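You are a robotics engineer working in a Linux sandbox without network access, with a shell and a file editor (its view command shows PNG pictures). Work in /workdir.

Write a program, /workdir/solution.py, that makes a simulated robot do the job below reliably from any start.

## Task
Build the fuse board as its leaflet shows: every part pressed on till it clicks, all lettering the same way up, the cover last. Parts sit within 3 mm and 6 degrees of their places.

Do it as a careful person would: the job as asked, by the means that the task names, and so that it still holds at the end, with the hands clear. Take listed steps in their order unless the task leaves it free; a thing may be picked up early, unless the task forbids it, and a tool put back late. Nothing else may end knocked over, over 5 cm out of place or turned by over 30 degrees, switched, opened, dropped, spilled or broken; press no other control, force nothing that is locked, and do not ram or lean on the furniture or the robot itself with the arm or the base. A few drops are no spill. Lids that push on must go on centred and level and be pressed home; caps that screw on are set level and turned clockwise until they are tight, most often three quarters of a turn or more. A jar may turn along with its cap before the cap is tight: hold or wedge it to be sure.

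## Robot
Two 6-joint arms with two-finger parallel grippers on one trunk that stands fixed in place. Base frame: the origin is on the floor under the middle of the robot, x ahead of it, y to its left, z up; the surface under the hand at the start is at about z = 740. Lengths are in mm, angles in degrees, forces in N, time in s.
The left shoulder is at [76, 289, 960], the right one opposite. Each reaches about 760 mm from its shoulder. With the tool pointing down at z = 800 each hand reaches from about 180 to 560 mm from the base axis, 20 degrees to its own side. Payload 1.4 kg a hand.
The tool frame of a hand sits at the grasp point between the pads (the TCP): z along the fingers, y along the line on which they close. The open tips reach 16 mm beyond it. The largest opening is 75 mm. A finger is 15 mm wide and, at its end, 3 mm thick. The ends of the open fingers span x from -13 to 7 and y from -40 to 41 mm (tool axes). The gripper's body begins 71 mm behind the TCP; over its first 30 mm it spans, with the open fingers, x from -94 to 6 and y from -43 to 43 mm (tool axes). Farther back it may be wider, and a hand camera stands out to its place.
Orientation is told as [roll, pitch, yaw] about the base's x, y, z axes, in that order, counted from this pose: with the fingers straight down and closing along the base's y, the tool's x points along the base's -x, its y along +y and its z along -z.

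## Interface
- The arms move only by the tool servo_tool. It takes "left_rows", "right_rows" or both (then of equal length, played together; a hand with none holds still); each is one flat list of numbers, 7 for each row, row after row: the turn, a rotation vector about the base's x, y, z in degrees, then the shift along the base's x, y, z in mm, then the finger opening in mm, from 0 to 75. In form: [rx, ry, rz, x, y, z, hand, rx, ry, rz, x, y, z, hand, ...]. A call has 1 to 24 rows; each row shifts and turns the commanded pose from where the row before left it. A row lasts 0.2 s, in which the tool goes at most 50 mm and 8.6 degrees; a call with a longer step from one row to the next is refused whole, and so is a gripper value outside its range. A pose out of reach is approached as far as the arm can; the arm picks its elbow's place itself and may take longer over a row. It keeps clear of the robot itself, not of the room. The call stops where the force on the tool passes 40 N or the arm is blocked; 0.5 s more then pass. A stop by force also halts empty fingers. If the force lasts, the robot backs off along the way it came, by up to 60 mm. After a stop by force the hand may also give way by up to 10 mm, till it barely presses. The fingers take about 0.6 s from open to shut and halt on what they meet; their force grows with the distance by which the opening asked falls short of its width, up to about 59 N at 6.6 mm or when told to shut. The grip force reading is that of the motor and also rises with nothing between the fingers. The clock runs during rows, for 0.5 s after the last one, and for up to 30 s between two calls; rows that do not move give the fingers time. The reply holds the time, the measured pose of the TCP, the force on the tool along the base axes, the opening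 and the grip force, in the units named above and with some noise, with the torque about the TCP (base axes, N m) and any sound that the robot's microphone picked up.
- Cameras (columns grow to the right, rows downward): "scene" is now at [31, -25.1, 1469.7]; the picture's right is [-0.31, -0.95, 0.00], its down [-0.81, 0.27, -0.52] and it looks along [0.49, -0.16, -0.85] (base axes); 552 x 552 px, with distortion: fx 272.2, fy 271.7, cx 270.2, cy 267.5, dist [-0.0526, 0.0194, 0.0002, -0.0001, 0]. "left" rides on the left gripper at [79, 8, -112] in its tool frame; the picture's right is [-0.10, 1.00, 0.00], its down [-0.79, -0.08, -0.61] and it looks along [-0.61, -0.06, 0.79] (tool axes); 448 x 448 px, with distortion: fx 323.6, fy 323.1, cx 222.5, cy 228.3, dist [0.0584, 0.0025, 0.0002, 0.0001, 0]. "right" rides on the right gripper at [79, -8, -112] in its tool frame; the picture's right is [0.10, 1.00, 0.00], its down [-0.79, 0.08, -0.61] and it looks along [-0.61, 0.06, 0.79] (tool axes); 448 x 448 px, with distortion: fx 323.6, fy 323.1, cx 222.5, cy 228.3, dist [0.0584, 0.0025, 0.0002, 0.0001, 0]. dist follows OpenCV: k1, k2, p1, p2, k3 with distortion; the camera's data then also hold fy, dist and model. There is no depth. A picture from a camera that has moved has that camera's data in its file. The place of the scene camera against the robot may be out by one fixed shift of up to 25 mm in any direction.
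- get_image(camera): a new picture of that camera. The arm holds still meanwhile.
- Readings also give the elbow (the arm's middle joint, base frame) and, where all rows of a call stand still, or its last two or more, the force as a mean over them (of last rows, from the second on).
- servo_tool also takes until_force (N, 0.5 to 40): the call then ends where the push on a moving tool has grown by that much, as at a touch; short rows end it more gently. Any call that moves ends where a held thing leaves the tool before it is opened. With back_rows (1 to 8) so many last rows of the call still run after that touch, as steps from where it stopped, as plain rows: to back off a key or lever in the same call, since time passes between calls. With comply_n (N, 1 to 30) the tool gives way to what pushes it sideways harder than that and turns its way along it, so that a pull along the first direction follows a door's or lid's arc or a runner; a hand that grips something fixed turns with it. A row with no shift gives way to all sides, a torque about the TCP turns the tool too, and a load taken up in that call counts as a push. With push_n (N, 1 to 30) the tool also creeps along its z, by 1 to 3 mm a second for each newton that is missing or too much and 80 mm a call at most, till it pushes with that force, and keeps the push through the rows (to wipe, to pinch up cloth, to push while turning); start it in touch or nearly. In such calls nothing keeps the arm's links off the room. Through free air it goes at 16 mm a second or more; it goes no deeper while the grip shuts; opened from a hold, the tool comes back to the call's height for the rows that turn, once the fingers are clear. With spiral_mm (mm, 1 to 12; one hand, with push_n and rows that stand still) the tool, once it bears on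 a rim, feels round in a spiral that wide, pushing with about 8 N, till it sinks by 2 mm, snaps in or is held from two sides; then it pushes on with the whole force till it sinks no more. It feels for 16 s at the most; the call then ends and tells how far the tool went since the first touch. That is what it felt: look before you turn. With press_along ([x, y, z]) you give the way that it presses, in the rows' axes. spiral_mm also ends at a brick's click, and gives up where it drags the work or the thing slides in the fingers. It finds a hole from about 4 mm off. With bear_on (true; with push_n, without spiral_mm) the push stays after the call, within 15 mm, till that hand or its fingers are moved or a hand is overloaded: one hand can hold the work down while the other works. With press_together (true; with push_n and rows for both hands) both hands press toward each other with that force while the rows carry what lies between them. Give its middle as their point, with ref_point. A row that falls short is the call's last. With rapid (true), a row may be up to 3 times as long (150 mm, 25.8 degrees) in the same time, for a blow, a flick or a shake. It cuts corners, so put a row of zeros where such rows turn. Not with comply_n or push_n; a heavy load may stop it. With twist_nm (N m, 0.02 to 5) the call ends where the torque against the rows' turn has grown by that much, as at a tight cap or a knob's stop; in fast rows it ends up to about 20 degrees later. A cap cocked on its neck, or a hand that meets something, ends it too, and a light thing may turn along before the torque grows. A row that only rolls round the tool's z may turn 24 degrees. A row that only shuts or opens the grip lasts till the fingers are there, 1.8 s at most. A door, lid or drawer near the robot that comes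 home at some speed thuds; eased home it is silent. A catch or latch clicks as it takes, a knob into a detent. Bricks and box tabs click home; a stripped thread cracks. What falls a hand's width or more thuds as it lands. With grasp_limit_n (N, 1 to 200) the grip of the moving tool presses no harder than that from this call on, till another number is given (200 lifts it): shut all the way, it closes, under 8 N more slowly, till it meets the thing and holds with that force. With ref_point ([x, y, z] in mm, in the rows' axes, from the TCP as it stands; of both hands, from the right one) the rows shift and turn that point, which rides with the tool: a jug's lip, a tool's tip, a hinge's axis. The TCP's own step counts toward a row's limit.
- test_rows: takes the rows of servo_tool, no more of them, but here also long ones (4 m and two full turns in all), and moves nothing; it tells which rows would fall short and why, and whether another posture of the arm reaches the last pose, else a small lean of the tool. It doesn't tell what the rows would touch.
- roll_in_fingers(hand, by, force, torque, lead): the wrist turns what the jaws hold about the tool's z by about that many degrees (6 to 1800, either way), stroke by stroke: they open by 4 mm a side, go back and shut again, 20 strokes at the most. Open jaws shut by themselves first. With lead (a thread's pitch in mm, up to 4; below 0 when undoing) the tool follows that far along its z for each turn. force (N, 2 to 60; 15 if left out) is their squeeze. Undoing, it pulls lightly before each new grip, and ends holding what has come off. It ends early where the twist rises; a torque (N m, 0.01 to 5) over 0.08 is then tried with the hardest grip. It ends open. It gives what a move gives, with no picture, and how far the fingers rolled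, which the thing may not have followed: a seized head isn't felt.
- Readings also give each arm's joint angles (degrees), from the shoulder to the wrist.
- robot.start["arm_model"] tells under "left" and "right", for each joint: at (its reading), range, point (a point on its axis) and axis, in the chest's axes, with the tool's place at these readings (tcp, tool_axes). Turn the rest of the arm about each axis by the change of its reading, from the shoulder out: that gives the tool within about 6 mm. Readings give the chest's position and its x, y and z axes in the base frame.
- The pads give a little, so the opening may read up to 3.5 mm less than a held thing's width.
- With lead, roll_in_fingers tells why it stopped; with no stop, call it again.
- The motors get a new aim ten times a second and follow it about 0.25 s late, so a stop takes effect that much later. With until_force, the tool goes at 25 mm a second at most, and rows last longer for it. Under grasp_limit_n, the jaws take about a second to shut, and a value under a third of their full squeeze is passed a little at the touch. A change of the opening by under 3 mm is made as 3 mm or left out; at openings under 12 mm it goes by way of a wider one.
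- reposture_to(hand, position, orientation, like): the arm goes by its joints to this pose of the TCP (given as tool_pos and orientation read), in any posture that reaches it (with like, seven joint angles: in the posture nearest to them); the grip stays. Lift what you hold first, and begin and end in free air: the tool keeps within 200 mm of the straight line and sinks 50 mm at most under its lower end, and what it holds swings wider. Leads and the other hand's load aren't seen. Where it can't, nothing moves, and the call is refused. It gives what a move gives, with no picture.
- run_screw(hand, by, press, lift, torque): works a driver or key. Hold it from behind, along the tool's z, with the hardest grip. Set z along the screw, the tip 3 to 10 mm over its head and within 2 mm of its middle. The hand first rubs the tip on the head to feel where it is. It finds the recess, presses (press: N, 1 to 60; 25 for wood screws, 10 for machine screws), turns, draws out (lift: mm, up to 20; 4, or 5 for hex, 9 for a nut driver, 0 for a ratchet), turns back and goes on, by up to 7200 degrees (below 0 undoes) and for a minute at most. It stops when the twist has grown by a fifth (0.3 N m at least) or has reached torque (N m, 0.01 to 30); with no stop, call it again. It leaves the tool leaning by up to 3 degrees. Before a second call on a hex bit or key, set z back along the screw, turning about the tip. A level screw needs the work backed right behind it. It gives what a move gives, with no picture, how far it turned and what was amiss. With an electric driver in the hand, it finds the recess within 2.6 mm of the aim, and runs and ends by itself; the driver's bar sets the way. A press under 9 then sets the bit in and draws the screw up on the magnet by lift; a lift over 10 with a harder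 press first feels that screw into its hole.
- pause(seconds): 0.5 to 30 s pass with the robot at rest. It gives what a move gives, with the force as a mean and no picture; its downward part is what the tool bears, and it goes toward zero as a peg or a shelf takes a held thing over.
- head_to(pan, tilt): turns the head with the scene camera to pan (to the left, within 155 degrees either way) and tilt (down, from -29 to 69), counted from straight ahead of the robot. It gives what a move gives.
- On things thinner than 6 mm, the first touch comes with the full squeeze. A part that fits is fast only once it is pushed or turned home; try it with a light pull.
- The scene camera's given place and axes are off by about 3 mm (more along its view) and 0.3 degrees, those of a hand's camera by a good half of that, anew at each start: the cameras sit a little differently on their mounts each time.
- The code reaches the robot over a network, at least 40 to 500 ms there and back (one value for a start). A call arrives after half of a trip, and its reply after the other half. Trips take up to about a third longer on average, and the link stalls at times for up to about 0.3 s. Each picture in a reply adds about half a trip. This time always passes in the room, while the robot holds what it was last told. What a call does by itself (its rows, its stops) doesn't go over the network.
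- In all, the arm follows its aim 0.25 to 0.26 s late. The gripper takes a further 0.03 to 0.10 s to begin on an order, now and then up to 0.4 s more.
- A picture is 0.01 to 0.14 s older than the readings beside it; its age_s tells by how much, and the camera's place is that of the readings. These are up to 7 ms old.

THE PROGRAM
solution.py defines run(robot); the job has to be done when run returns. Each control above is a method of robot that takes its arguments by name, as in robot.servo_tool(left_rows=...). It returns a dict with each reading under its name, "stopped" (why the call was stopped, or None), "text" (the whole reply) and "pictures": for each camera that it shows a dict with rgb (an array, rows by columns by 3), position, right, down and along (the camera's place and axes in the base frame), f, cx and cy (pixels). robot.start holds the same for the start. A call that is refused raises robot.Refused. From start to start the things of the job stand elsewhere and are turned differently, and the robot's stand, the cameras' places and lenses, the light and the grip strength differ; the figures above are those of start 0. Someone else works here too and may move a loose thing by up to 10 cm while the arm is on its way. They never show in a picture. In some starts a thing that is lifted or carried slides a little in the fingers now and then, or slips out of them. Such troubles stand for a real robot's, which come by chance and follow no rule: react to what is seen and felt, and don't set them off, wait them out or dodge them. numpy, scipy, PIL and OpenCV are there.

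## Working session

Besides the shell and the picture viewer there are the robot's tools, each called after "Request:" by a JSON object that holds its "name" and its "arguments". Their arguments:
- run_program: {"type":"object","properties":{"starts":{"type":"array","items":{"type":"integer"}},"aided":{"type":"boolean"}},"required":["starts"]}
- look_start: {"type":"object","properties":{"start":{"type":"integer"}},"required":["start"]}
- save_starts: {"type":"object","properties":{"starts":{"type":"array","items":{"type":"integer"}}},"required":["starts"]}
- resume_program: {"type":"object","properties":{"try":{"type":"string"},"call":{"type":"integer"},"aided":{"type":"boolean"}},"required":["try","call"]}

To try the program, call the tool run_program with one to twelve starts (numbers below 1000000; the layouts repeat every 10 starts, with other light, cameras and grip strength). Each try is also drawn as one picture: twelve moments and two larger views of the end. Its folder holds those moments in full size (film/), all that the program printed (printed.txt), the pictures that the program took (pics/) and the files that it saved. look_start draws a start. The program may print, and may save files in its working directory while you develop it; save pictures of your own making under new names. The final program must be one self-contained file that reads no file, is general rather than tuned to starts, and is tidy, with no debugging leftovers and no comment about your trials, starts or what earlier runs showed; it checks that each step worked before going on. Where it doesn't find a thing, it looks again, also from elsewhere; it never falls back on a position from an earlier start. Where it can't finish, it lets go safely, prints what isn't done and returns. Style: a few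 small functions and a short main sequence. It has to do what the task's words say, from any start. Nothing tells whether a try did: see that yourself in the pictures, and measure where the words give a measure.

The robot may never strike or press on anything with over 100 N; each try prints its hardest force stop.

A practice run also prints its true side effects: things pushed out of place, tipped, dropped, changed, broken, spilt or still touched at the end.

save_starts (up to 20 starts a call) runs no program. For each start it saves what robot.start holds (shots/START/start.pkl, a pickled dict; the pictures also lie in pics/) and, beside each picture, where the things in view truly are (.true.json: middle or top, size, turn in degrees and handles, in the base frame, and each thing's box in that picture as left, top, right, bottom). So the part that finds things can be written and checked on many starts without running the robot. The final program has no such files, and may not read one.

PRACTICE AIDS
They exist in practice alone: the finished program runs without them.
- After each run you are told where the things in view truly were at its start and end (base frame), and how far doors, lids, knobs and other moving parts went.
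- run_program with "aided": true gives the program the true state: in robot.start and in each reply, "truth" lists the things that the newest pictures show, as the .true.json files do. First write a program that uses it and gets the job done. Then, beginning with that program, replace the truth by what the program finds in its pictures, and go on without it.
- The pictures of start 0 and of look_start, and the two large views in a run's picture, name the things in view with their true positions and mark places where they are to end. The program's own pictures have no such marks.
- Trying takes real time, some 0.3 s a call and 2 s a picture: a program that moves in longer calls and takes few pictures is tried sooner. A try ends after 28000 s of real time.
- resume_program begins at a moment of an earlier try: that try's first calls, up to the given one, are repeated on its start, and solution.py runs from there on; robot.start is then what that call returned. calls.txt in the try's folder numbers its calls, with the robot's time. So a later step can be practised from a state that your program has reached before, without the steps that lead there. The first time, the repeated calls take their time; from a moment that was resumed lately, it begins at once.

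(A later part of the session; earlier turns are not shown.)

```bash
cd /workdir; cat src/a_geom.py src/b_model.py
```

```text
"""Builds the fuse board.

The head camera finds the things on the table. A planner chooses grasps and, where a part lies on its
side or too far off, places to put it down on the way. Each grasp and each fit is steered by matching
a model of the thing to the hand camera's picture. A part is hooked into its place and pressed till it clicks.
"""
import itertools
from collections import Counter, namedtuple

import cv2
import numpy as np
from numpy.linalg import inv, norm
from scipy.optimize import least_squares
from scipy.spatial.transform import Rotation

TABLE = 740.0
UP = np.array([0, 0, 1.0])


class Trouble(Exception):
    """A step did not work; look again and try anew."""


# ---------------------------------------------------------------- poses (4 x 4, mm and degrees)

def rot(*vector):
    return Rotation.from_rotvec(vector, degrees=True).as_matrix()


def rotvec(R):
    return Rotation.from_matrix(R).as_rotvec(degrees=True)


def pose(place=(0, 0, 0), R=np.eye(3)):
    T = np.eye(4)
    T[:3, :3], T[:3, 3] = R, place
    return T


def apply(T, points):
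    return points @ np.swapaxes(T[..., :3, :3], -1, -2) + (T[:3, 3] if T.ndim == 2 else T[..., None, :3, 3])


def unit(v):
    return v / np.maximum(norm(v, axis=-1, keepdims=True), 1e-9)


def raised(T, height):
    return pose((0, 0, height)) @ T


def backed(tool, way):
    return tool @ pose((0, 0, -way))


def nudged(T, change, about):
    """T shifted by change[:3] and turned by change[3:] about a point."""
    R = rot(*change[3:])
    return pose(about - R @ about + change[:3], R) @ T


def apart(A, B):
    return norm(B[:3, 3] - A[:3, 3]), norm(rotvec(B[:3, :3] @ A[:3, :3].T))


def between(A, B, share):
    turn = rotvec(B[:3, :3] @ A[:3, :3].T)
    return pose(A[:3, 3] + share * (B[:3, 3] - A[:3, 3]), rot(*share * turn) @ A[:3, :3])


# ---------------------------------------------------------------- the arms' kinematics

SIDES = ('right', 'left')
DOWN = np.diag([-1.0, 1, -1])
SHOULDER = {'left': np.array([60, 300, 960.0]), 'right': np.array([60, -300, 960.0])}
SENSE = {'left': np.array([-1, 1, 1, 1, -1, -1]), 'right': np.ones(6)}
ZERO = np.array([0, 0, 90, 90, 90, 0])
LOW, HIGH = np.array([-148, -88, 2, -88, 2, -118]), np.array([173, 118, 175, 88, 178, 118])
AXES = np.array([(0, 0, 1), (0, 1, 0), (0, 1, 0), (0, 1, 0), (-1, 0, 0), (0, 0, -1)])
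LINKS = [(0, 0, 0), (20, 0, 0), (0, 0, 264), (245, 0, 60), (0, 0, -74), (0, 0, 0)]
STAND_CORNER, INWARD_SWING = (162, 440, 853), 73
HAND_BALLS = np.array([(85, 0, -120, 21), (-44, 0, -170, 45), (-44, 0, -87, 54), (-73, 47, -61, 27), (-73, -47, -61, 27),
                       (-13, 24, -37, 45), (-13, -24, -37, 45)], float)
WRIST = np.array([-44, 0, -166.3])

# How far each arm's joints (6 angles) and shoulder (a shift) truly stand from their readings; learnt on the job.
NO_ERROR = np.zeros(9)
ERRORS = {'left': NO_ERROR, 'right': NO_ERROR}


def chain(side, q, error=None):
    """The frames of the six joints and of the tool."""
    error = ERRORS[side] if error is None else error
    turns = Rotation.from_rotvec(AXES * ((q + error[:6] - ZERO) * SENSE[side])[:, None], degrees=True).as_matrix()
    frames = [pose(SHOULDER[side] + error[6:])]
    for link, turn in zip(LINKS, turns):
        frames.append(frames[-1] @ pose(link, turn))
    return frames[1:] + [frames[-1] @ pose(-DOWN @ WRIST, DOWN)]


def tool_at(side, q, error=None):
    return chain(side, q, error)[-1]


def joints_for(side, T, error=None):
    """Joint angles for tool poses; nan where they are out of reach."""
    R, error = T[..., :3, :3], ERRORS[side] if error is None else error
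    x, y, z = np.moveaxis(T[..., :3, 3] + R @ WRIST - SHOULDER[side] - error[6:], -1, 0)
    swing = np.arctan2(y, x)
    c, s, M = np.cos(swing)[..., None], np.sin(swing)[..., None], R @ DOWN
    out, across = c * M[..., 0, :] + s * M[..., 1, :], c * M[..., 1, :] - s * M[..., 0, :]
    pitch = np.arctan2(out[..., 2], M[..., 2, 2])
    r, z = np.hypot(x, y) - 20 + 74 * np.sin(pitch), z + 74 * np.cos(pitch)
    upper, fore = 264, np.hypot(245, 60)
    bend = (r * r + z * z - upper ** 2 - fore ** 2) / (2 * upper * fore)
    bend = np.arccos(np.where(abs(bend) <= 1, bend, np.nan))
    shoulder = np.arctan2(r, z) - np.arctan2(fore * np.sin(bend), upper + fore * np.cos(bend))
    elbow = bend - np.arctan2(245, 60)
    angles = [swing, shoulder, elbow, pitch - shoulder - elbow,
              np.arcsin(np.clip(across[..., 2], -1, 1)), -np.arctan2(across[..., 0], across[..., 1])]
    return ZERO + SENSE[side] * np.degrees(np.stack(angles, -1)) - error[:6]


def leeway(side, T):
    """Roughly the degrees left to a joint's limit, to the stretched elbow, or to the robot's own trunk and stand."""
    q, balls = joints_for(side, T), apply(T, HAND_BALLS[:, :3])
    balls[..., 1] = abs(balls[..., 1])
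    stand = np.minimum(norm(np.maximum(0, balls - STAND_CORNER), axis=-1), norm(balls[..., :2] - (60, 300), axis=-1) - 45)
    room = np.min([(q - LOW).min(-1), (HIGH - q).min(-1), (q[..., 2] - 22) / 2, (INWARD_SWING - q[..., 0]) * 2,
                   (stand - HAND_BALLS[:, 3]).min(-1) / 4], 0)
    return np.where(np.isnan(room), -99, room)
from a_geom import *
# ---------------------------------------------------------------- models of the things and of the hand

# Log brightness, greenness and warmth, counted from the table's.
COLOURS = dict(table=(0, 0, 0), white=(.4, -.095, 0), back=(-.05, -.11, -.035), rail=(0, -.07, .06),
               black=(-.9, -.1, -.01), grey=(-.25, -.1, -.03), yellow=(0, .22, .5), blue=(-.35, -.14, -.4),
               green=(-.3, .38, -.05), red=(-.45, -.45, .4), brass=(-.1, .1, .38))
NAMES, TINTS = list(COLOURS), np.array(list(COLOURS.values()))
CORNERS = np.array(list(itertools.product((0, 1), repeat=3)))


def box(x, y, z, colour, mirror=''):
    """Boxes from three ranges (a number n stands for -n to n), with their mirror images."""
    spans = np.array([(-s, s) if np.isscalar(s) else s for s in (x, y, z)], float)
    signs = itertools.product(*[(1, -1) if a in mirror else (1,) for a in 'xyz'])
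    return [(np.sort(spans * np.array(s)[:, None]), colour) for s in signs]


def shifted(boxes, by):
    return [(spans + np.array(by)[:, None], colour) for spans, colour in boxes]


def spread(low, high, step):
    counts = np.maximum(1, np.round((high - low) / step)).astype(int)
    ticks = [a + (b - a) * (np.arange(n) + .5) / n for a, b, n in zip(low, high, counts)]
    return np.stack(np.meshgrid(*ticks), -1).reshape(-1, len(low))


def edge_points(low, high, step):
    """Points on a box's edges: each with the edge's direction and the way out of the box."""
    for along, corner in itertools.product(range(3), CORNERS):
        if corner[along] == 0 and high[along] - low[along] >= 4 and (corner | (high - low > .3)).all():
            way, start = np.eye(3)[along], np.where(corner, high, low)
            for p in spread(start + way, start + way * (high[along] - low[along] - 1), step):
                yield p, way, (2 * corner - 1) * (1 - way)


class Shape:
    """A thing's form and colours, made of boxes."""

    def __init__(self, boxes, step):
        self.boxes = boxes
        self.low, self.high = np.array([b[0] for b in boxes]).transpose(2, 0, 1)
        self.colour = np.array([NAMES.index(b[1]) for b in boxes])
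        self.bounds = np.array([self.low.min(0), self.high.max(0)])
        self.mid, self.size = self.bounds.mean(0), norm(np.ptp(self.bounds, axis=0))
        self.centroid = np.average((self.low + self.high) / 2, 0, (self.high - self.low).prod(1))
        self.corners = np.where(CORNERS, self.high[:, None], self.low[:, None])
        edges = np.array([e for lo, hi in zip(self.low, self.high) for e in edge_points(lo, hi, step)])
        self.points, self.ways, _ = edges[~self.holds(edges[:, 0], -.3)].transpose(1, 0, 2)
        outline = [point for point, _, _ in edge_points(*self.bounds, 20)]
        self.bulk = np.vstack([outline, np.where(CORNERS, *self.bounds), spread(*self.bounds, 35)])

    def holds(self, points, grown=0.0):
        points = points[..., None, :]
        return ((points > self.low - grown) & (points < self.high + grown)).all(-1).any(-1)

    def cast(self, T, rays, shrunk=0.0):
        """Distance, colour and normal where rays from the origin meet the shape at T."""
        eye, ways = inv(T)[:3, 3], rays @ T[:3, :3]
        rate = (1 / np.where(abs(ways) < 1e-9, 1e-9, ways)).T.astype(np.float32)[:, :, None]
        a, b = ((side - eye).T.astype(np.float32)[:, None] * rate for side in (self.low + shrunk, self.high - shrunk))
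        near = np.minimum(a, b)
        far = near.max(0)
        far[(far > np.maximum(a, b).min(0)) | (far < 0)] = np.inf
        ray, first = np.arange(len(rays)), far.argmin(1)
        face = near[:, ray, first].argmax(0)
        return far[ray, first], self.colour[first], T[:3, :3].T[face] * -np.sign(rate[face, ray])

    def resting(self, rest, spots, yaws):
        """Poses with the face that `rest` turns down on the table and the middle over the spots."""
        T = np.tile(np.eye(4), (len(spots), 1, 1))
        T[:, :3, :3] = Rotation.from_rotvec(np.outer(yaws, (0, 0, 1)), degrees=True).as_matrix() @ rest
        T[:, :2, 3] = spots - T[:, :2, :3] @ self.mid
        T[:, 2, 3] = TABLE - (self.corners @ rest[2]).min()
        return T

    def settled(self, T):
        """The resting pose nearest to T."""
        up = np.round(T[2, :3] / abs(T[2, :3]).max() * .51)
        rest = Rotation.align_vectors([(0, 0, 1), (1, 0, 0)], [up, np.roll(up, 1)])[0].as_matrix()
        return self.resting(rest, apply(T, self.mid)[None, :2], [rotvec(T[:3, :3] @ rest.T)[2]])[0]


def back_boxes():
    holder = box(31.4, (6.6, 9.4), (4, 9.6), 'back', 'y') + box((28.7, 31.4), 9.4, (4, 9.6), 'back', 'x')
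    lines = [b for x in (-54, -18, 0, 18, 36, 54, 72) for b in shifted(box(.6, (4.4, 8.5), .05, 'grey', 'y'), (x, -54.1, 4.15))]
    return (box(109, 81, (0, 4), 'back') + box((104, 109), 81, (0, 12), 'back', 'x') + box(109, (76, 81), (0, 12), 'back', 'y')
            + box((102.5, 106), 77.2, (4, 17.3), 'back', 'x') + box(106, (74.4, 77.2), (4, 17.3), 'back', 'y')
            + box((91, 98), 19.4, (4, 23.6), 'back', 'x') + box(91, 12.7, (4, 4.3), 'rail')
            + box(91, (12.7, 17.6), (4, 10.5), 'rail', 'y') + box(89.8, (-62.6, -45.6), (4, 4.1), 'white') + lines
            + shifted(holder, (-45, 60, 0)) + shifted(holder, (45, 60, 0)))


def module_boxes(width, colour):
    x = width / 2
    return (box(x, 41, (5, 44), 'white') + box(x, (18, 41), (0, 5), 'white', 'y') + box(x, 22.5, (44, 66), 'white')
            + box(x - 2.7, (-15.5, -3.6), (66, 69), colour) + box(x - 3, (-17.6, -12.7), (69, 76), colour)
            + box(x - 2, (14.2, 20.2), (66, 66.2), colour))


def bar_boxes(colour):
    screws = [b for x in (4.2, 12.7, 21.1) for b in box((x - 2.6, x + 2.6), 2.6, (28, 28.4), 'rail', 'x')]
    return box(28, 6, (0, 20), colour) + box(25.9, 3.5, (20, 28), 'brass') + screws


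def cover_boxes():
    return (box(109, (23.2, 81), (44.5, 47), 'white', 'y') + box((90.4, 109), 81, (44.5, 47), 'white', 'x')
            + box(109, (78.5, 81), (0, 47), 'white', 'y') + box((106.5, 109), 81, (0, 47), 'white', 'x')
            + box(29.2, (50.5, 55.6), (47, 63), 'grey', 'y') + box((99.6, 104.6), 21.3, (47, 63), 'grey', 'x'))


def leaflet_boxes():
    return [b for k in range(10) for b in box(210, (30 * k, 30 * k + 30), (0, 3), 'white')]


# A finger's sections from tip to root: z, x from, x to, thickness (tool axes).
FINGER = [(17, -6, 6, 3), (11, -10, 6, 4), (5, -14, 7, 5), (-8, -22, 7, 7), (-26, -36, 7, 13), (-46, -52, 7, 21),
          (-66, -66, 7, 30)]
# The corners of a fingertip's outline as its hand's camera sees it: x, thickness, z.
TIP = np.array([(7, 11.2, -24), (7, 5.5, -6), (6, 2.9, 15.5), (6, 0, 15.5), (-3.1, 0, 16), (-8.2, 0, 12), (-23.5, 0, -8),
                (-34.1, 0, -26)])
CAMERA = np.array([79, 0, -112])
BODY = np.vstack([np.stack(np.meshgrid(*ticks), -1).reshape(-1, 3) for ticks in (
    [(-94, 6), range(-45, 46, 18), (-71,)], [(-74, -54, -34, -14), (-45, 45), (-71,)], [(-94, -44, 6), (-45, 0, 45), (-101,)],
    [(-84, -4), (-36, 0, 36), (-135,)], [(70, 88), (-18, 0, 18), (-107,)])])


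def finger_points(opening):
    """The corners of the fingers' sections: finger, section, corner, xyz."""
    return np.array([[[(x, k * (opening / 2 + y), z) for x in (x0, x1) for y in (0, thick)]
                      for z, x0, x1, thick in FINGER] for k in (-1, 1)], float)


def hand_points(opening):
    return np.vstack([finger_points(opening).reshape(-1, 3), BODY])


class Grasp:
    """A tool pose in a thing's frame, with the fingertips at `centre`."""

    def __init__(self, shape, hold, angle, flip):
        centre, axis, self.width, self.cost = hold
        self.axis, self.angle = axis, angle
        R = {'x': rot(0, 0, 90), 'y': np.eye(3), 'z': rot(-90, 0, 0)}[axis] @ rot(0, angle, 0) @ rot(0, 0, flip) @ DOWN
        way, tips = R[:, 2], apply(pose(centre, R), np.array([(-6, 0, 6), (6, 0, 6)]))
        beyond = (tips - np.where(way > 0, shape.bounds[1] - 2, shape.bounds[0] + 2)) / np.where(abs(way) > .48, way, np.inf)
        self.T = backed(pose(centre, R), 11 + max(0, beyond.max()))
        self.opening = min(75, self.width + 16)
        self.points = apply(self.T, hand_points(self.opening))
        self.clear = not shape.holds(self.points, 1).any()


class Touch:
    """A tool pose in a thing's frame, with the shut fingertips on its top, over its centroid."""
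    opening = cost = 0

    def __init__(self, thing, heading, lean):
        above = apply(thing.T, thing.shape.centroid) + 100 * UP
        depth = thing.shape.cast(pose(-above) @ thing.T, -UP[None])[0][0]
        self.T = inv(thing.T) @ backed(pose(above - depth * UP, rot(0, 0, heading) @ rot(0, lean, 0) @ DOWN), 17)
        self.points = apply(self.T, hand_points(0))
        self.clear = not thing.shape.holds(apply(backed(self.T, 10), hand_points(0))).any()


class Kind:
    """A sort of thing: its shape, its weight, the faces it may rest on and the ways to hold it."""

    def __init__(self, name, boxes, step, weight=0, rests=((0, 0, 0),), holds=(), yaws=range(0, 360, 15)):
        self.name, self.shape, self.weight, self.yaws = name, Shape(boxes, step), weight, yaws
        self.rests = [rot(*r) for r in rests]
        every = [Grasp(self.shape, h, a, f) for h in holds for a in np.arange(-150, 151, 7.5) for f in (0, 180)]
        self.grasps, self.failed = [g for g in every if g.clear], []

    def dislike(self, grasps):
        """An extra cost, by arm and grasp, for what is like a grasp that has failed."""
        costs = np.zeros((len(SIDES), len(grasps)))
        for side, failed in self.failed:
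            costs[SIDES.index(side)] += [3 * (apart(g.T, failed.T)[1] < 20) for g in grasps]
        return costs


def module(name, width, colour):
    holds = [((width / 9, 0, 57), 'y', 45, 0), ((5, 0, 60), 'y', 45, 1), ((0, 0, 54), 'x', width, .6), ((0, 33, 22), 'z', 44, 2), ((0, -33, 22), 'z', 44, 2),
             ((0, 28, 32), 'x', width, 1.5), ((0, -28, 32), 'x', width, 1.5)]
    return Kind(name, module_boxes(width, colour), 2, width / 18, [(0, 0, 0), (0, -90, 0), (0, 90, 0)], holds)


def bar(name, colour):
    holds = [((0, 0, 15), 'x', 56, 0), ((0, 0, 18.5), 'x', 56, 1), ((0, 0, 15), 'y', 12, 0), ((0, 0, 14.2), 'z', 28.4, 1)]
    return Kind(name, bar_boxes(colour), 1.5, .5, [(0, 0, 0), (90, 0, 0)], holds)


RAIL = [((0, 0, 11.6), 'y', 35, 0)]
BACK = Kind('back', back_boxes(), 4, 2.5, holds=RAIL)
COVER = Kind('cover', cover_boxes(), 4, 1.5, holds=[((0, y, 56), 'y', 5, 0) for y in (-53, 53)], yaws=range(0, 180, 10))
LEAFLET = Kind('leaflet', leaflet_boxes(), 12, rests=[(61, 0, 0)], yaws=range(-130, -49, 10))
NEUTRAL, EARTH = bar('blue neutral bar', 'blue'), bar('green earth bar', 'green')
MAIN, FAULT = module('main isolator', 35.6, 'red'), module('fault current breaker', 35.6, 'grey')
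B25, B20, B16, B6 = (module(c + ' breaker', 17.6, c) for c in ('yellow', 'blue', 'black', 'green'))

BARS, BREAKERS = (NEUTRAL, EARTH), (B25, B20, B16, B6)
MODULES = (MAIN, FAULT, *BREAKERS)
SMALL = (*MODULES, *BARS)

# The leaflet's steps: each part and its place in the back's frame (x along the rail, y toward the holders).
STEPS = [(NEUTRAL, (-45, 60, 4)), (EARTH, (45, 60, 4)), (MAIN, (-72, 0, 5.3)), (FAULT, (-36, 0, 5.3)),
         (B25, (-9, 0, 5.3)), (B20, (9, 0, 5.3)), (B16, (27, 0, 5.3)), (B16, (45, 0, 5.3)),
         (B6, (63, 0, 5.3)), (B6, (81, 0, 5.3)), (COVER, (0, 0, 12))]

# Ways into a seat: shift along, turn about and push along the board's x, y, z. The part comes down leaning and
# beside its place, slides till its low edge meets the seat's wall, and straightens.
BAR_WAY = [(-2.5, 2.5, 13, 15, 4, 0, 0, 0, 0), (-2.5, 2.5, 6, 15, 4, 0, 0, 0, -1), (.6, -.3, 5, 15, 4, 0, 1, -1.2, -1),
           (.6, -.3, 4, 14, 3, 2, 1, -1.2, -1.2), (.6, -.3, 3, 12, 2, -2, 1, -1.2, -1.4),
           (.5, -.4, 1.5, 3, 0, 0, .6, -1, -2), (0, 0, 1.5, 0, 0, 0, 0, 0, -4)]
HOOK = [(0, -5.5, 3.5, 5, 1, 0, -.5, 0, -1), (0, .5, 3.5, 5, 1, 0, -.7, 1.3, -1), (0, .3, 1.5, 0, .5, 0, -.7, 1.2, -2),
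        (0, 0, 1.5, 0, 0, 0, -.7, 0, -5)]
MAIN_WAY = [(3, -4.5, 24, 5, 0, 0, 0, 0, 0), (3, -4.5, 10, 5, 1, 0, 0, 0, 0), *HOOK]
MODULE_WAY = [(6, 0, 24, 0, 1.5, 0, 0, 0, 0), (0, 0, 23, 0, 1.5, 0, -.5, 0, 0), (0, -5.5, 10, 5, 1.5, 0, -.5, 0, 0), *HOOK]
COVER_WAY = [(2, -6, 31, 5, 1.5, 0, 0, 0, 0), (2, -6, 16, 5, 1.5, 0, 0, 0, -.5), (-.6, .6, 15, 5, 1.5, 0, -1.5, 1.5, -1),
             (-.5, .5, 11, 0, 0, 0, -1, 1, -2), (0, 0, 1.5, 0, 0, 0, 0, 0, -4)]


def way_in(kind):
    return np.array({NEUTRAL: BAR_WAY, EARTH: BAR_WAY, MAIN: MAIN_WAY, COVER: COVER_WAY}.get(kind, MODULE_WAY), float)


def off_seat(kind, seat, change):
    """A part's pose on its way: the cover turns about its top, the others about their feet."""
    return nudged(seat, change, seat[:3, 3] + 45 * UP * (kind is COVER))


class Thing:
    def __init__(self, kind, T):
        self.kind, self.shape, self.T = kind, kind.shape, T

    @property
    def middle(self):
        return apply(self.T, self.shape.mid)

    @property
    def spot(self):
        return self.middle[:2]

    @property
    def height(self):
        """How far it is above the place where it would rest on the table."""
        return self.middle[2] - apply(self.shape.settled(self.T), self.shape.mid)[2]

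    @property
    def perched(self):
        return self.height > 5

    def covers(self, spot):
        """Whether the middle of another thing on the table can't be at a spot."""
        point = apply(inv(self.T), np.r_[spot, self.middle[2]])
        return norm(spot - self.spot) < 22 or (abs(point - self.shape.mid) < np.ptp(self.shape.bounds, axis=0) / 2 - 10).all()
```

```bash
cd /workdir; cat src/c_vision.py src/d_find.py
```

```text
from b_model import *
# ---------------------------------------------------------------- pictures and fitting a shape to their edges

CONTRAST = np.array([1, 3, 1.5], np.float32)
MOUNT_SHIFTS = spread(np.full(3, -6.25), np.full(3, 6.25), .5)


class View:
    """An undistorted picture as log brightness, greenness and warmth."""

    def __init__(self, picture):
        self.focal = np.array([picture['f'], picture.get('fy', picture['f'])])
        self.centre, self.size = np.array([picture['cx'], picture['cy']]), np.array(picture['rgb'].shape[1::-1])
        lens = np.vstack([np.column_stack([np.diag(self.focal), self.centre]), (0, 0, 1)])
        source, _ = cv2.initUndistortRectifyMap(lens, np.array(picture.get('dist', np.zeros(5)), float), None, lens,
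                                                tuple(self.size), cv2.CV_32FC2)
        rgb = cv2.remap(np.array(picture['rgb']), source, None, cv2.INTER_CUBIC, borderMode=cv2.BORDER_REPLICATE)
        r, g, b = cv2.split(np.log(np.float32(rgb) + 10))
        self.tints = cv2.merge([.3 * r + .5 * g + .2 * b, g - (r + b) / 2, (r - b) / 2])
        u, _, v = np.linalg.svd(np.column_stack([picture['right'], picture['down'], picture['along']]))
        self.T, self.slopes = pose(picture['position'], u @ v), {}
        self.free = ((source > 6) & (source < self.size - 7)).all(-1)

    def hide_hand(self, tool, opening):
        hand = np.zeros(self.free.shape, np.uint8)
        hand[325:] = 1
        for finger in self.project(tool, finger_points(opening)):
            for sections in zip(finger, finger[1:]):
                cv2.fillConvexPoly(hand, cv2.convexHull(np.int32(np.vstack(sections).round())), 1)
        self.free, self.slopes = self.free & (cv2.dilate(hand, np.ones((7, 7))) == 0), {}

    def pixels(self, points):
        return points[..., :2] / np.maximum(points[..., 2:], 1) * self.focal + self.centre

    def project(self, T, points):
        return self.pixels(apply(inv(self.T) @ T, points))

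    def rays(self, pixels):
        return unit(np.concatenate([(pixels - self.centre) / self.focal, np.ones(pixels.shape[:-1] + (1,))], -1))

    def spots(self, pixels, height):
        """Where the rays of pixels meet a level."""
        rays = self.rays(pixels) @ self.T[:3, :3].T
        return self.T[:2, 3] + rays[..., :2] * (height - self.T[2, 3]) / rays[..., 2:]

    def at(self, image, pixels):
        index = np.clip(pixels.round(), 0, self.size - 1).astype(int)
        return image[index[..., 1], index[..., 0]]

    def gradient(self, blur):
        if blur not in self.slopes:
            smooth = np.dstack([cv2.GaussianBlur(self.tints[..., 0], (0, 0), blur),
                                cv2.GaussianBlur(self.tints[..., 1:], (0, 0), max(blur, 1.2))]) * CONTRAST
            self.slopes[blur] = [cv2.Sobel(smooth, -1, *d, scale=max(blur, 1) / 8) * self.free[..., None]
                                 for d in ((1, 0), (0, 1))]
        return self.slopes[blur]


def mount_votes(view, tool, opening):
    """For each shift of a hand's camera, how well the fingertips' outlines then lie on edges from dark to light."""
    corners = np.array([(TIP + (0, opening / 2, 0)) * (1, k, 1) for k in (-1, 1)])
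    corners[0] = corners[0, ::-1]
    points = np.linspace(corners[:, :-1], corners[:, 1:], 9)
    normals = unit(np.diff(view.project(tool, points), axis=0)[::2]).reshape(-1, 2)[:, ::-1] * (-1, 1)
    pixels = np.float32(view.project(tool, points[1::2].reshape(-1, 3) - MOUNT_SHIFTS[:, None]))
    gx, gy = (cv2.remap(g[..., 0], pixels, None, cv2.INTER_LINEAR) for g in view.gradient(.8))
    return np.sqrt((gx * normals[:, 0] + gy * normals[:, 1]).clip(0) + .01).mean(1)


def colour_steps(view, scene, pixels, normals):
    """The change of tint that the shapes should show across pixels, and whether its sign of brightness is sure."""
    rays = view.rays(np.vstack([pixels + .9 * normals, pixels - .9 * normals]))
    depth, colour, facing = np.full(len(rays), 1e4), np.zeros(len(rays), int), np.tile(view.T[2, :3], (len(rays), 1))
    for shape, T in scene:
        hit = shape.cast(T, rays)
        nearer = hit[0] < depth
        depth[nearer], colour[nearer], facing[nearer] = (h[nearer] for h in hit)
    lit = TINTS[colour] - np.outer(1 - np.clip(facing @ view.T[2, :3], 0, 1), (.6, 0, 0))
    step, gap, turn, outline = (np.subtract(*np.split(a, 2)) for a in (lit * CONTRAST, depth, facing, np.sign(colour)))
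    bend = (abs(turn).sum(1) > .5) | (abs(gap) > 4)
    sure = (abs(step[:, 0]) > .4) & (outline == 0)
    step[:, 0] = np.where(sure, step[:, 0], np.where(outline, .4, .3 * bend + abs(step[:, 0])))
    return step, sure


def thinned(index, most):
    return index if len(index) <= most else index[np.linspace(0, len(index) - 1, most).astype(int)]


def ranked(fits):
    return sorted(fits, key=lambda fit: -fit[0])


def bell(steps, width):
    return np.exp(-.5 * (steps / width) ** 2)


class Guess:
    """A pose, and how far it may be off along and about the axes of a frame."""

    def __init__(self, T, frame, doubt):
        self.T, self.frame, self.certainty = T, frame, np.array(doubt, float) ** -2

    def moved(self, change):
        return self.frame @ pose(change[:3], rot(*change[3:])) @ inv(self.frame) @ self.T

    def surprise(self, change):
        return change ** 2 @ self.certainty * .004


class Edges:
    """The points on a shape's edges that a view should show, and the search for them in the picture."""

    def __init__(self, view, shape, T, others=(), most=600):
        scene = [(s, inv(view.T) @ U) for s, U in [(shape, T), *others]]
        points, ways = apply(scene[0][1], shape.points), shape.ways @ scene[0][1][:3, :3].T
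        shown = thinned(np.flatnonzero((points[:, 2] > 30) & view.at(view.free, view.pixels(points))), 5 * most)
        for s, U in scene:
            shown = shown[s.cast(U, unit(points[shown]), .05)[0] > norm(points[shown], axis=1) - .6]
        pixels = view.pixels(points[shown])
        normals = unit(view.pixels(points[shown] + ways[shown]) - pixels)[:, ::-1] * (-1, 1)
        step, sure = colour_steps(view, scene, pixels, normals)
        kept = thinned(np.flatnonzero(norm(step, axis=1) > .15), most)
        self.view, self.points, self.sure = view, shape.points[shown[kept]], sure[kept]
        self.normals, self.step = np.float32(normals[kept]), np.float32(unit(step[kept]))
        # Edges that crowd together, or that run the way of many others, count for less.
        gaps, alike = np.float32(pixels[kept] - pixels[kept, None]), abs(self.normals @ self.normals.T) ** 8
        crowd = (alike * bell(norm(gaps, axis=-1), 5) * bell(np.einsum('ijk,ik->ij', gaps, self.normals), 1.5)).sum(1)
        weight = np.minimum(norm(step[kept], axis=1), .6 + .5 * norm(step[kept, 1:], axis=1)) * 4 / crowd
        self.vote = weight / np.sqrt(alike @ weight + 5)
        self.vote /= self.vote.sum() + 1

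    def place(self, guess, change):
        """The points' pixels under a change of pose, and how fast each part of the change moves them across."""
        pixels, *varied = (self.view.project(guess.moved(change + d), self.points) for d in .01 * np.eye(7, 6, -1))
        return pixels, ((np.array(varied) - pixels) * self.normals).sum(-1) / .01

    def answer(self, pixels, blur):
        """How well, and how strongly, the picture shows each edge at the pixels tried for it."""
        gx, gy = (cv2.remap(g, np.float32(pixels), None, cv2.INTER_LINEAR) for g in self.view.gradient(blur))
        across = gx * self.normals[:, :1, None] + gy * self.normals[:, 1:, None]
        across[~self.sure, :, 0] = abs(across[~self.sure, :, 0])
        strength = np.einsum('ijk,ik->ij', across, self.step)
        return strength / np.sqrt(np.einsum('ijk,ijk->ij', gx, gx) + np.einsum('ijk,ijk->ij', gy, gy) + .0012), strength

    def peaks(self, pixels, reach):
        """Steps across the edges, and the votes of the picture's edges that lie at them."""
        steps = np.arange(-reach, reach + .1, .5)
        likeness, strength = self.answer(pixels[:, None] + steps[:, None] * self.normals[:, None], .8)
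        peak = strength >= cv2.dilate(strength, np.ones((1, 5)))
        return steps, peak * likeness ** 2 * np.sqrt(np.clip(strength / .1, 0, 1.5)) * self.vote[:, None]

    def score(self, T):
        steps, votes = self.peaks(self.view.project(T, self.points), 3)
        return (votes @ bell(steps, .8)).sum()

    def slides(self, guess, span):
        """The likeliest changes of pose, found by sliding the edges over the picture by up to `span` pixels."""
        (pixels, rates), ticks = self.place(guess, np.zeros(6)), np.arange(-span, span + 1, 2.0)
        grid = np.stack(np.meshgrid(ticks, ticks), -1)
        scores = (self.vote @ self.answer(pixels[:, None] + grid.reshape(-1, 2), 2)[0]).reshape(len(ticks), -1)
        tops = scores >= cv2.dilate(scores, np.ones((5, 5)))
        solver = inv(rates @ rates.T + len(pixels) * np.diag(guess.certainty)) @ rates @ self.normals
        return [solver @ slide for slide in grid[tops][np.argsort(-scores[tops])[:3]]]

    def anneal(self, guess, change, reach):
        """The change of pose near the given one that gets the most votes, by a search from coarse to fine."""
        pixels, rates = self.place(guess, change)
        steps, votes = self.peaks(pixels, 2 * reach)
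        rng, tries, rows = np.random.default_rng(0), np.zeros((1, 6)), np.arange(len(votes)) * len(steps)
        for blur in np.geomspace(reach / 2, .6, 8):
            scatter = inv(rates @ rates.T / len(votes) * 4 / blur ** 2 + np.diag(guess.certainty))
            tries = np.vstack([tries, rng.choice(tries, 1200) + rng.multivariate_normal(np.zeros(6), scatter, 1200)])
            soft = votes @ bell(steps - steps[:, None], max(.8, .6 * blur))
            columns = np.clip(2 * (tries @ rates - steps[0]) + .5, 0, len(steps) - 1).astype(int)
            tries = tries[np.argsort(guess.surprise(change + tries) - soft.take(rows + columns).sum(1))[:40]]
        return change + tries[0]

    def refine(self, guess, change):
        """The change of pose after pulling the edges onto the nearest ones in the picture."""
        pixels, rates = self.place(guess, change)
        (steps, votes), more = self.peaks(pixels, 4), np.zeros(6)
        for blur in (1.2, 1, .8, .7, .7, .7):
            pull = 200 * votes * bell(steps - (more @ rates)[:, None], blur)
            more = np.linalg.solve(rates * pull.sum(1) @ rates.T + np.diag(guess.certainty),
                                   rates @ pull @ steps - guess.certainty * change)
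        return change + more


def match(view, shape, guess, span, others=()):
    """The score (about 0.6 if good, under 0.25 if not) and pose of the best fit within `span` pixels of the guess."""
    first, fits = Edges(view, shape, guess.T, others, 250), [(0, guess.T)]
    if len(first.points) >= 12:
        for start in first.slides(guess, span) if span > 10 else [np.zeros(6)]:
            change = first.anneal(guess, start, min(span, 10))
            edges = Edges(view, shape, guess.moved(change), others, 500)
            if len(edges.points) >= 12:
                change = edges.refine(guess, edges.anneal(guess, change, 4))
                fits.append((edges.score(guess.moved(change)) - guess.surprise(change), guess.moved(change)))
    return ranked(fits)[0]
from c_vision import *
# ---------------------------------------------------------------- finding things by their colours

MIDDLE = np.array([400, -170])
MARKER = Shape(box(25, 25, 25, 'white'), 30)
FACES = [rot(*r) for r in ((0, 0, 0), (0, 90, 0), (0, -90, 0), (90, 0, 0), (-90, 0, 0), (180, 0, 0))]


def table_tint(view, tints):
    """The table's tint in a view. Whatever the camera's cast, the table is the greenest of the wide pale areas."""
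    plain, spots = tints[::2, ::2], view.spots(np.moveaxis(np.indices(view.size), 0, -1)[::2, ::2].swapaxes(0, 1), TABLE)
    light, green, warm = plain.transpose(2, 0, 1)
    plain = plain[view.free[::2, ::2] & (norm(spots - MIDDLE, axis=-1) < 700) & (light > 3.8) & (abs(green - .1) < .1)
                  & (abs(warm - .05) < .2)]
    if len(plain) < 1000:
        raise Trouble('the table is not in view')
    green = np.sort(plain[:, 1])[-400]
    for _ in range(5):
        alike = plain[abs(plain[:, 1] - green) < .035]
        green = np.median(alike[:, 1])
    return np.float32([np.percentile(alike[:, 0], 75), green, np.median(alike[:, 2])])


class Paint:
    """For each colour, how much more each pixel of a view looks like it than like the bare table."""

    def __init__(self, view):
        tints = cv2.GaussianBlur(view.tints, (0, 0), .6)
        tints -= table_tint(view, tints)
        maps = []
        for tint in np.float32(TINTS):
            darker, hue = tint[0] - tints[..., 0], tint[1:]
            share = np.clip(tints[..., 1:] @ hue / (hue @ hue + 1e-6), .55, 1.3)
            off = (tints[..., 1:] - share[..., None] * hue) / (np.float32((.025, .06)) + .1 * norm(hue))
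            maps.append(bell(norm(off, axis=-1), 1) * bell(np.maximum(darker / 1.1, -darker / max(.35, 2 * norm(hue))), 1))
        self.view, self.table, self.light = view, maps[0] > .25, tints[..., 0]
        self.maps = (np.array(maps) - maps[0]) * view.free
        self.maps[0] = (np.minimum(3 * maps[0], 1.5) - .5) * view.free
        self.taken, self.shaded = np.zeros(self.table.shape, np.uint8), tints[..., 0] < -.9
        self.lit = np.uint8((maps[0] > .6) & (tints[..., 0] > -.4))

    def top(self):
        """The pixels within the table's outline."""
        lit = np.argwhere(cv2.morphologyEx(self.lit, cv2.MORPH_OPEN, np.ones((5, 5))))[:, ::-1]
        spots = self.view.spots(lit, TABLE)
        near = norm(spots - MIDDLE, axis=1) < 700
        near &= spots[:, 0] > np.percentile(spots[near, 0], 2) - 10
        return cv2.fillConvexPoly(np.zeros_like(self.lit), cv2.convexHull(np.int32(lit[near])), 1)

    def claim(self, shape, T):
        """Takes the pixels of a thing that is known out of the search."""
        for corners in self.view.project(T, shape.corners):
            cv2.fillConvexPoly(self.taken, cv2.convexHull(np.int32(corners.round())), 1)
        self.maps[:, self.taken > 0] = 0

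    def dim(self):
        """Lets all that is dim and grey count as bare ground."""
        plain = (self.light < .1) & (self.maps[NAMES.index('yellow'):].max(0) < .3)
        self.maps[0] = np.maximum(self.maps[0], np.where(plain, 1, -.5) * self.view.free)
        self.maps[1] *= np.clip(6 * (self.light - .05), -1, 1)

    def slide(self, shape, T, span, fine, evenness=.4):
        """The best score and pose of a shape that is shifted over the table by up to `span`."""
        view = self.view
        outline = view.project(T, shape.bulk)
        low, high = outline.min(0), outline.max(0)
        pitch = max(1, np.sqrt(np.prod(high - low)) / fine)
        ring = 1 + fine // 14
        grid = np.stack(np.meshgrid(*(np.arange(a - ring * pitch, b + ring * pitch, pitch) for a, b in zip(low, high))), -1)
        depth, colour, _ = shape.cast(inv(view.T) @ T, view.rays(grid.reshape(-1, 2)))
        inside = np.isfinite(depth)
        around = cv2.dilate(np.uint8(inside).reshape(grid.shape[:2]), np.ones((2 * ring + 1,) * 2)).ravel() > inside
        colour, used = colour * inside, inside | around
        weight = np.where(inside, (np.bincount(colour)[colour] + 8.0) ** -evenness, 0)
        weight = (.7 * weight / (weight.sum() + 1e-9) + .3 * around / (around.sum() + 1))[used]
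        middle, ticks = apply(T, shape.mid), np.linspace(-span, span, 2 * int(np.ceil(span * fine / shape.size)) + 1)
        shifts = np.stack(np.meshgrid(ticks, ticks, [0]), -1).reshape(-1, 3)
        slides = view.project(pose(middle), shifts) - view.project(pose(), middle)
        places = np.int32(grid.reshape(-1, 2)[used].round())[:, None] + np.int32(slides.round())
        columns, rows = (np.clip(places[..., k], 0, view.size[k] - 1) for k in (0, 1))
        scores = weight @ self.maps.take((colour[used, None] * view.size[1] + rows) * view.size[0] + columns)
        return scores.max(), pose(shifts[scores.argmax()]) @ T

    def search(self, kind, spot, span, rests=(), height=0):
        """Scores and poses of a kind near a spot: for each face it may rest on and each yaw that does well."""
        found, spots = [], np.tile(spot, (len(kind.yaws), 1))
        for rest in rests or kind.rests:
            tries = [self.slide(kind.shape, T, span, 14) for T in raised(kind.shape.resting(rest, spots, kind.yaws), height)]
            scores = np.array([score for score, _ in tries])
            tops = np.flatnonzero((scores >= np.roll(scores, 1)) & (scores >= np.roll(scores, -1)))
            found += [tries[k] for k in tops[np.argsort(-scores[tops])[:2]]]
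        return found

    def polish(self, shape, T):
        middle = apply(T, shape.mid)
        turned = (nudged(T, np.r_[0, 0, 0, 0, 0, turn], middle) for turn in (-8, -4, 0, 4, 8))
        return ranked(self.slide(shape, U, shape.size / 12, 30) for U in turned)[0]


def find(paint, kind):
    """The score and pose of a big thing in the head camera's picture."""
    spots = spread(np.array([170, -640]), np.array([850, 330]), 150)
    found = [fit for spot in spots for fit in paint.search(kind, spot, 80)]
    found = [paint.polish(kind.shape, T) for _, T in ranked(found)[:6]]
    return paint.polish(kind.shape, ranked(found)[0][1])


def blobs(paint):
    """Spots on the table where the head camera's picture shows something small, the likeliest first."""
    loose = np.float32(~paint.table & (paint.taken == 0)) * paint.top()
    likely = cv2.GaussianBlur(paint.maps[1:].max(0) * loose, (0, 0), 3) - cv2.GaussianBlur(loose, (0, 0), 16)
    rows, columns = np.nonzero((likely >= cv2.dilate(likely, np.ones((9, 9)))) & (likely > .12))
    spots = paint.view.spots(np.column_stack([columns, rows]), TABLE + 25)
    outside = np.maximum(norm(spots - MIDDLE, axis=1) - 480, spots[:, 1] - 200).clip(0)
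    return [spot for _, spot in ranked(zip(likely[rows, columns] - outside / 200, spots)) if norm(spot - MIDDLE) < 600]


def judge(paint, kind, guess, span):
    """The score by edges and colours, the pose and the kind of a thing near a guess."""
    edges, T = match(paint.view, kind.shape, guess, span)
    odd = (Thing(kind, T).height / 50) ** 2 * (kind in SMALL) + .08 * (kind in BREAKERS and T[2, 2] < .5)
    return (edges + paint.slide(kind.shape, T, 0, 80, .85)[0]) / 2 - odd, T, kind


def identify(paint, kinds, spot, span, known=()):
    """The score, pose and kind of the thing that a hand's camera shows near a spot, other than the known ones."""
    found = [(*paint.polish(kind.shape, T), kind) for kind in kinds for _, T in ranked(paint.search(kind, spot, span))[:3]]
    found = ranked(fit for fit in found if not any(other.covers(Thing(fit[2], fit[1]).spot) for other in known))
    fits = [judge(paint, kind, Guess(T, pose(apply(T, kind.shape.mid)), (10, 10, 7, 2.5, 2.5, 4)), 8)
            for rough, T, kind in found if rough > found[0][0] - .2]
    return ranked(fits + [(0, None, None)])[0]


def rummage(paint, kind, spot, known):
    """The score and pose of a part that may lie any way up, and on top of the known things."""
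    paint.dim()
    found = [ranked(paint.search(kind, spot, 75, FACES, height))[:7] for height in (10, 45)]
    fits = [(0, pose())]
    for _, T in (paint.polish(kind.shape, T) for _, T in found[0] + found[1]):
        for doubt in (10, 5):
            edges, T = match(paint.view, kind.shape, Guess(T, pose(apply(T, kind.shape.mid)), np.full(6, doubt)), doubt + 3)
        if not any(other.shape.holds(apply(inv(other.T) @ T, kind.shape.mid), -3) for other in known):
            fits.append(((edges + paint.slide(kind.shape, T, 0, 80, .85)[0]) / 2, T))
    return ranked(fits)[0]
```

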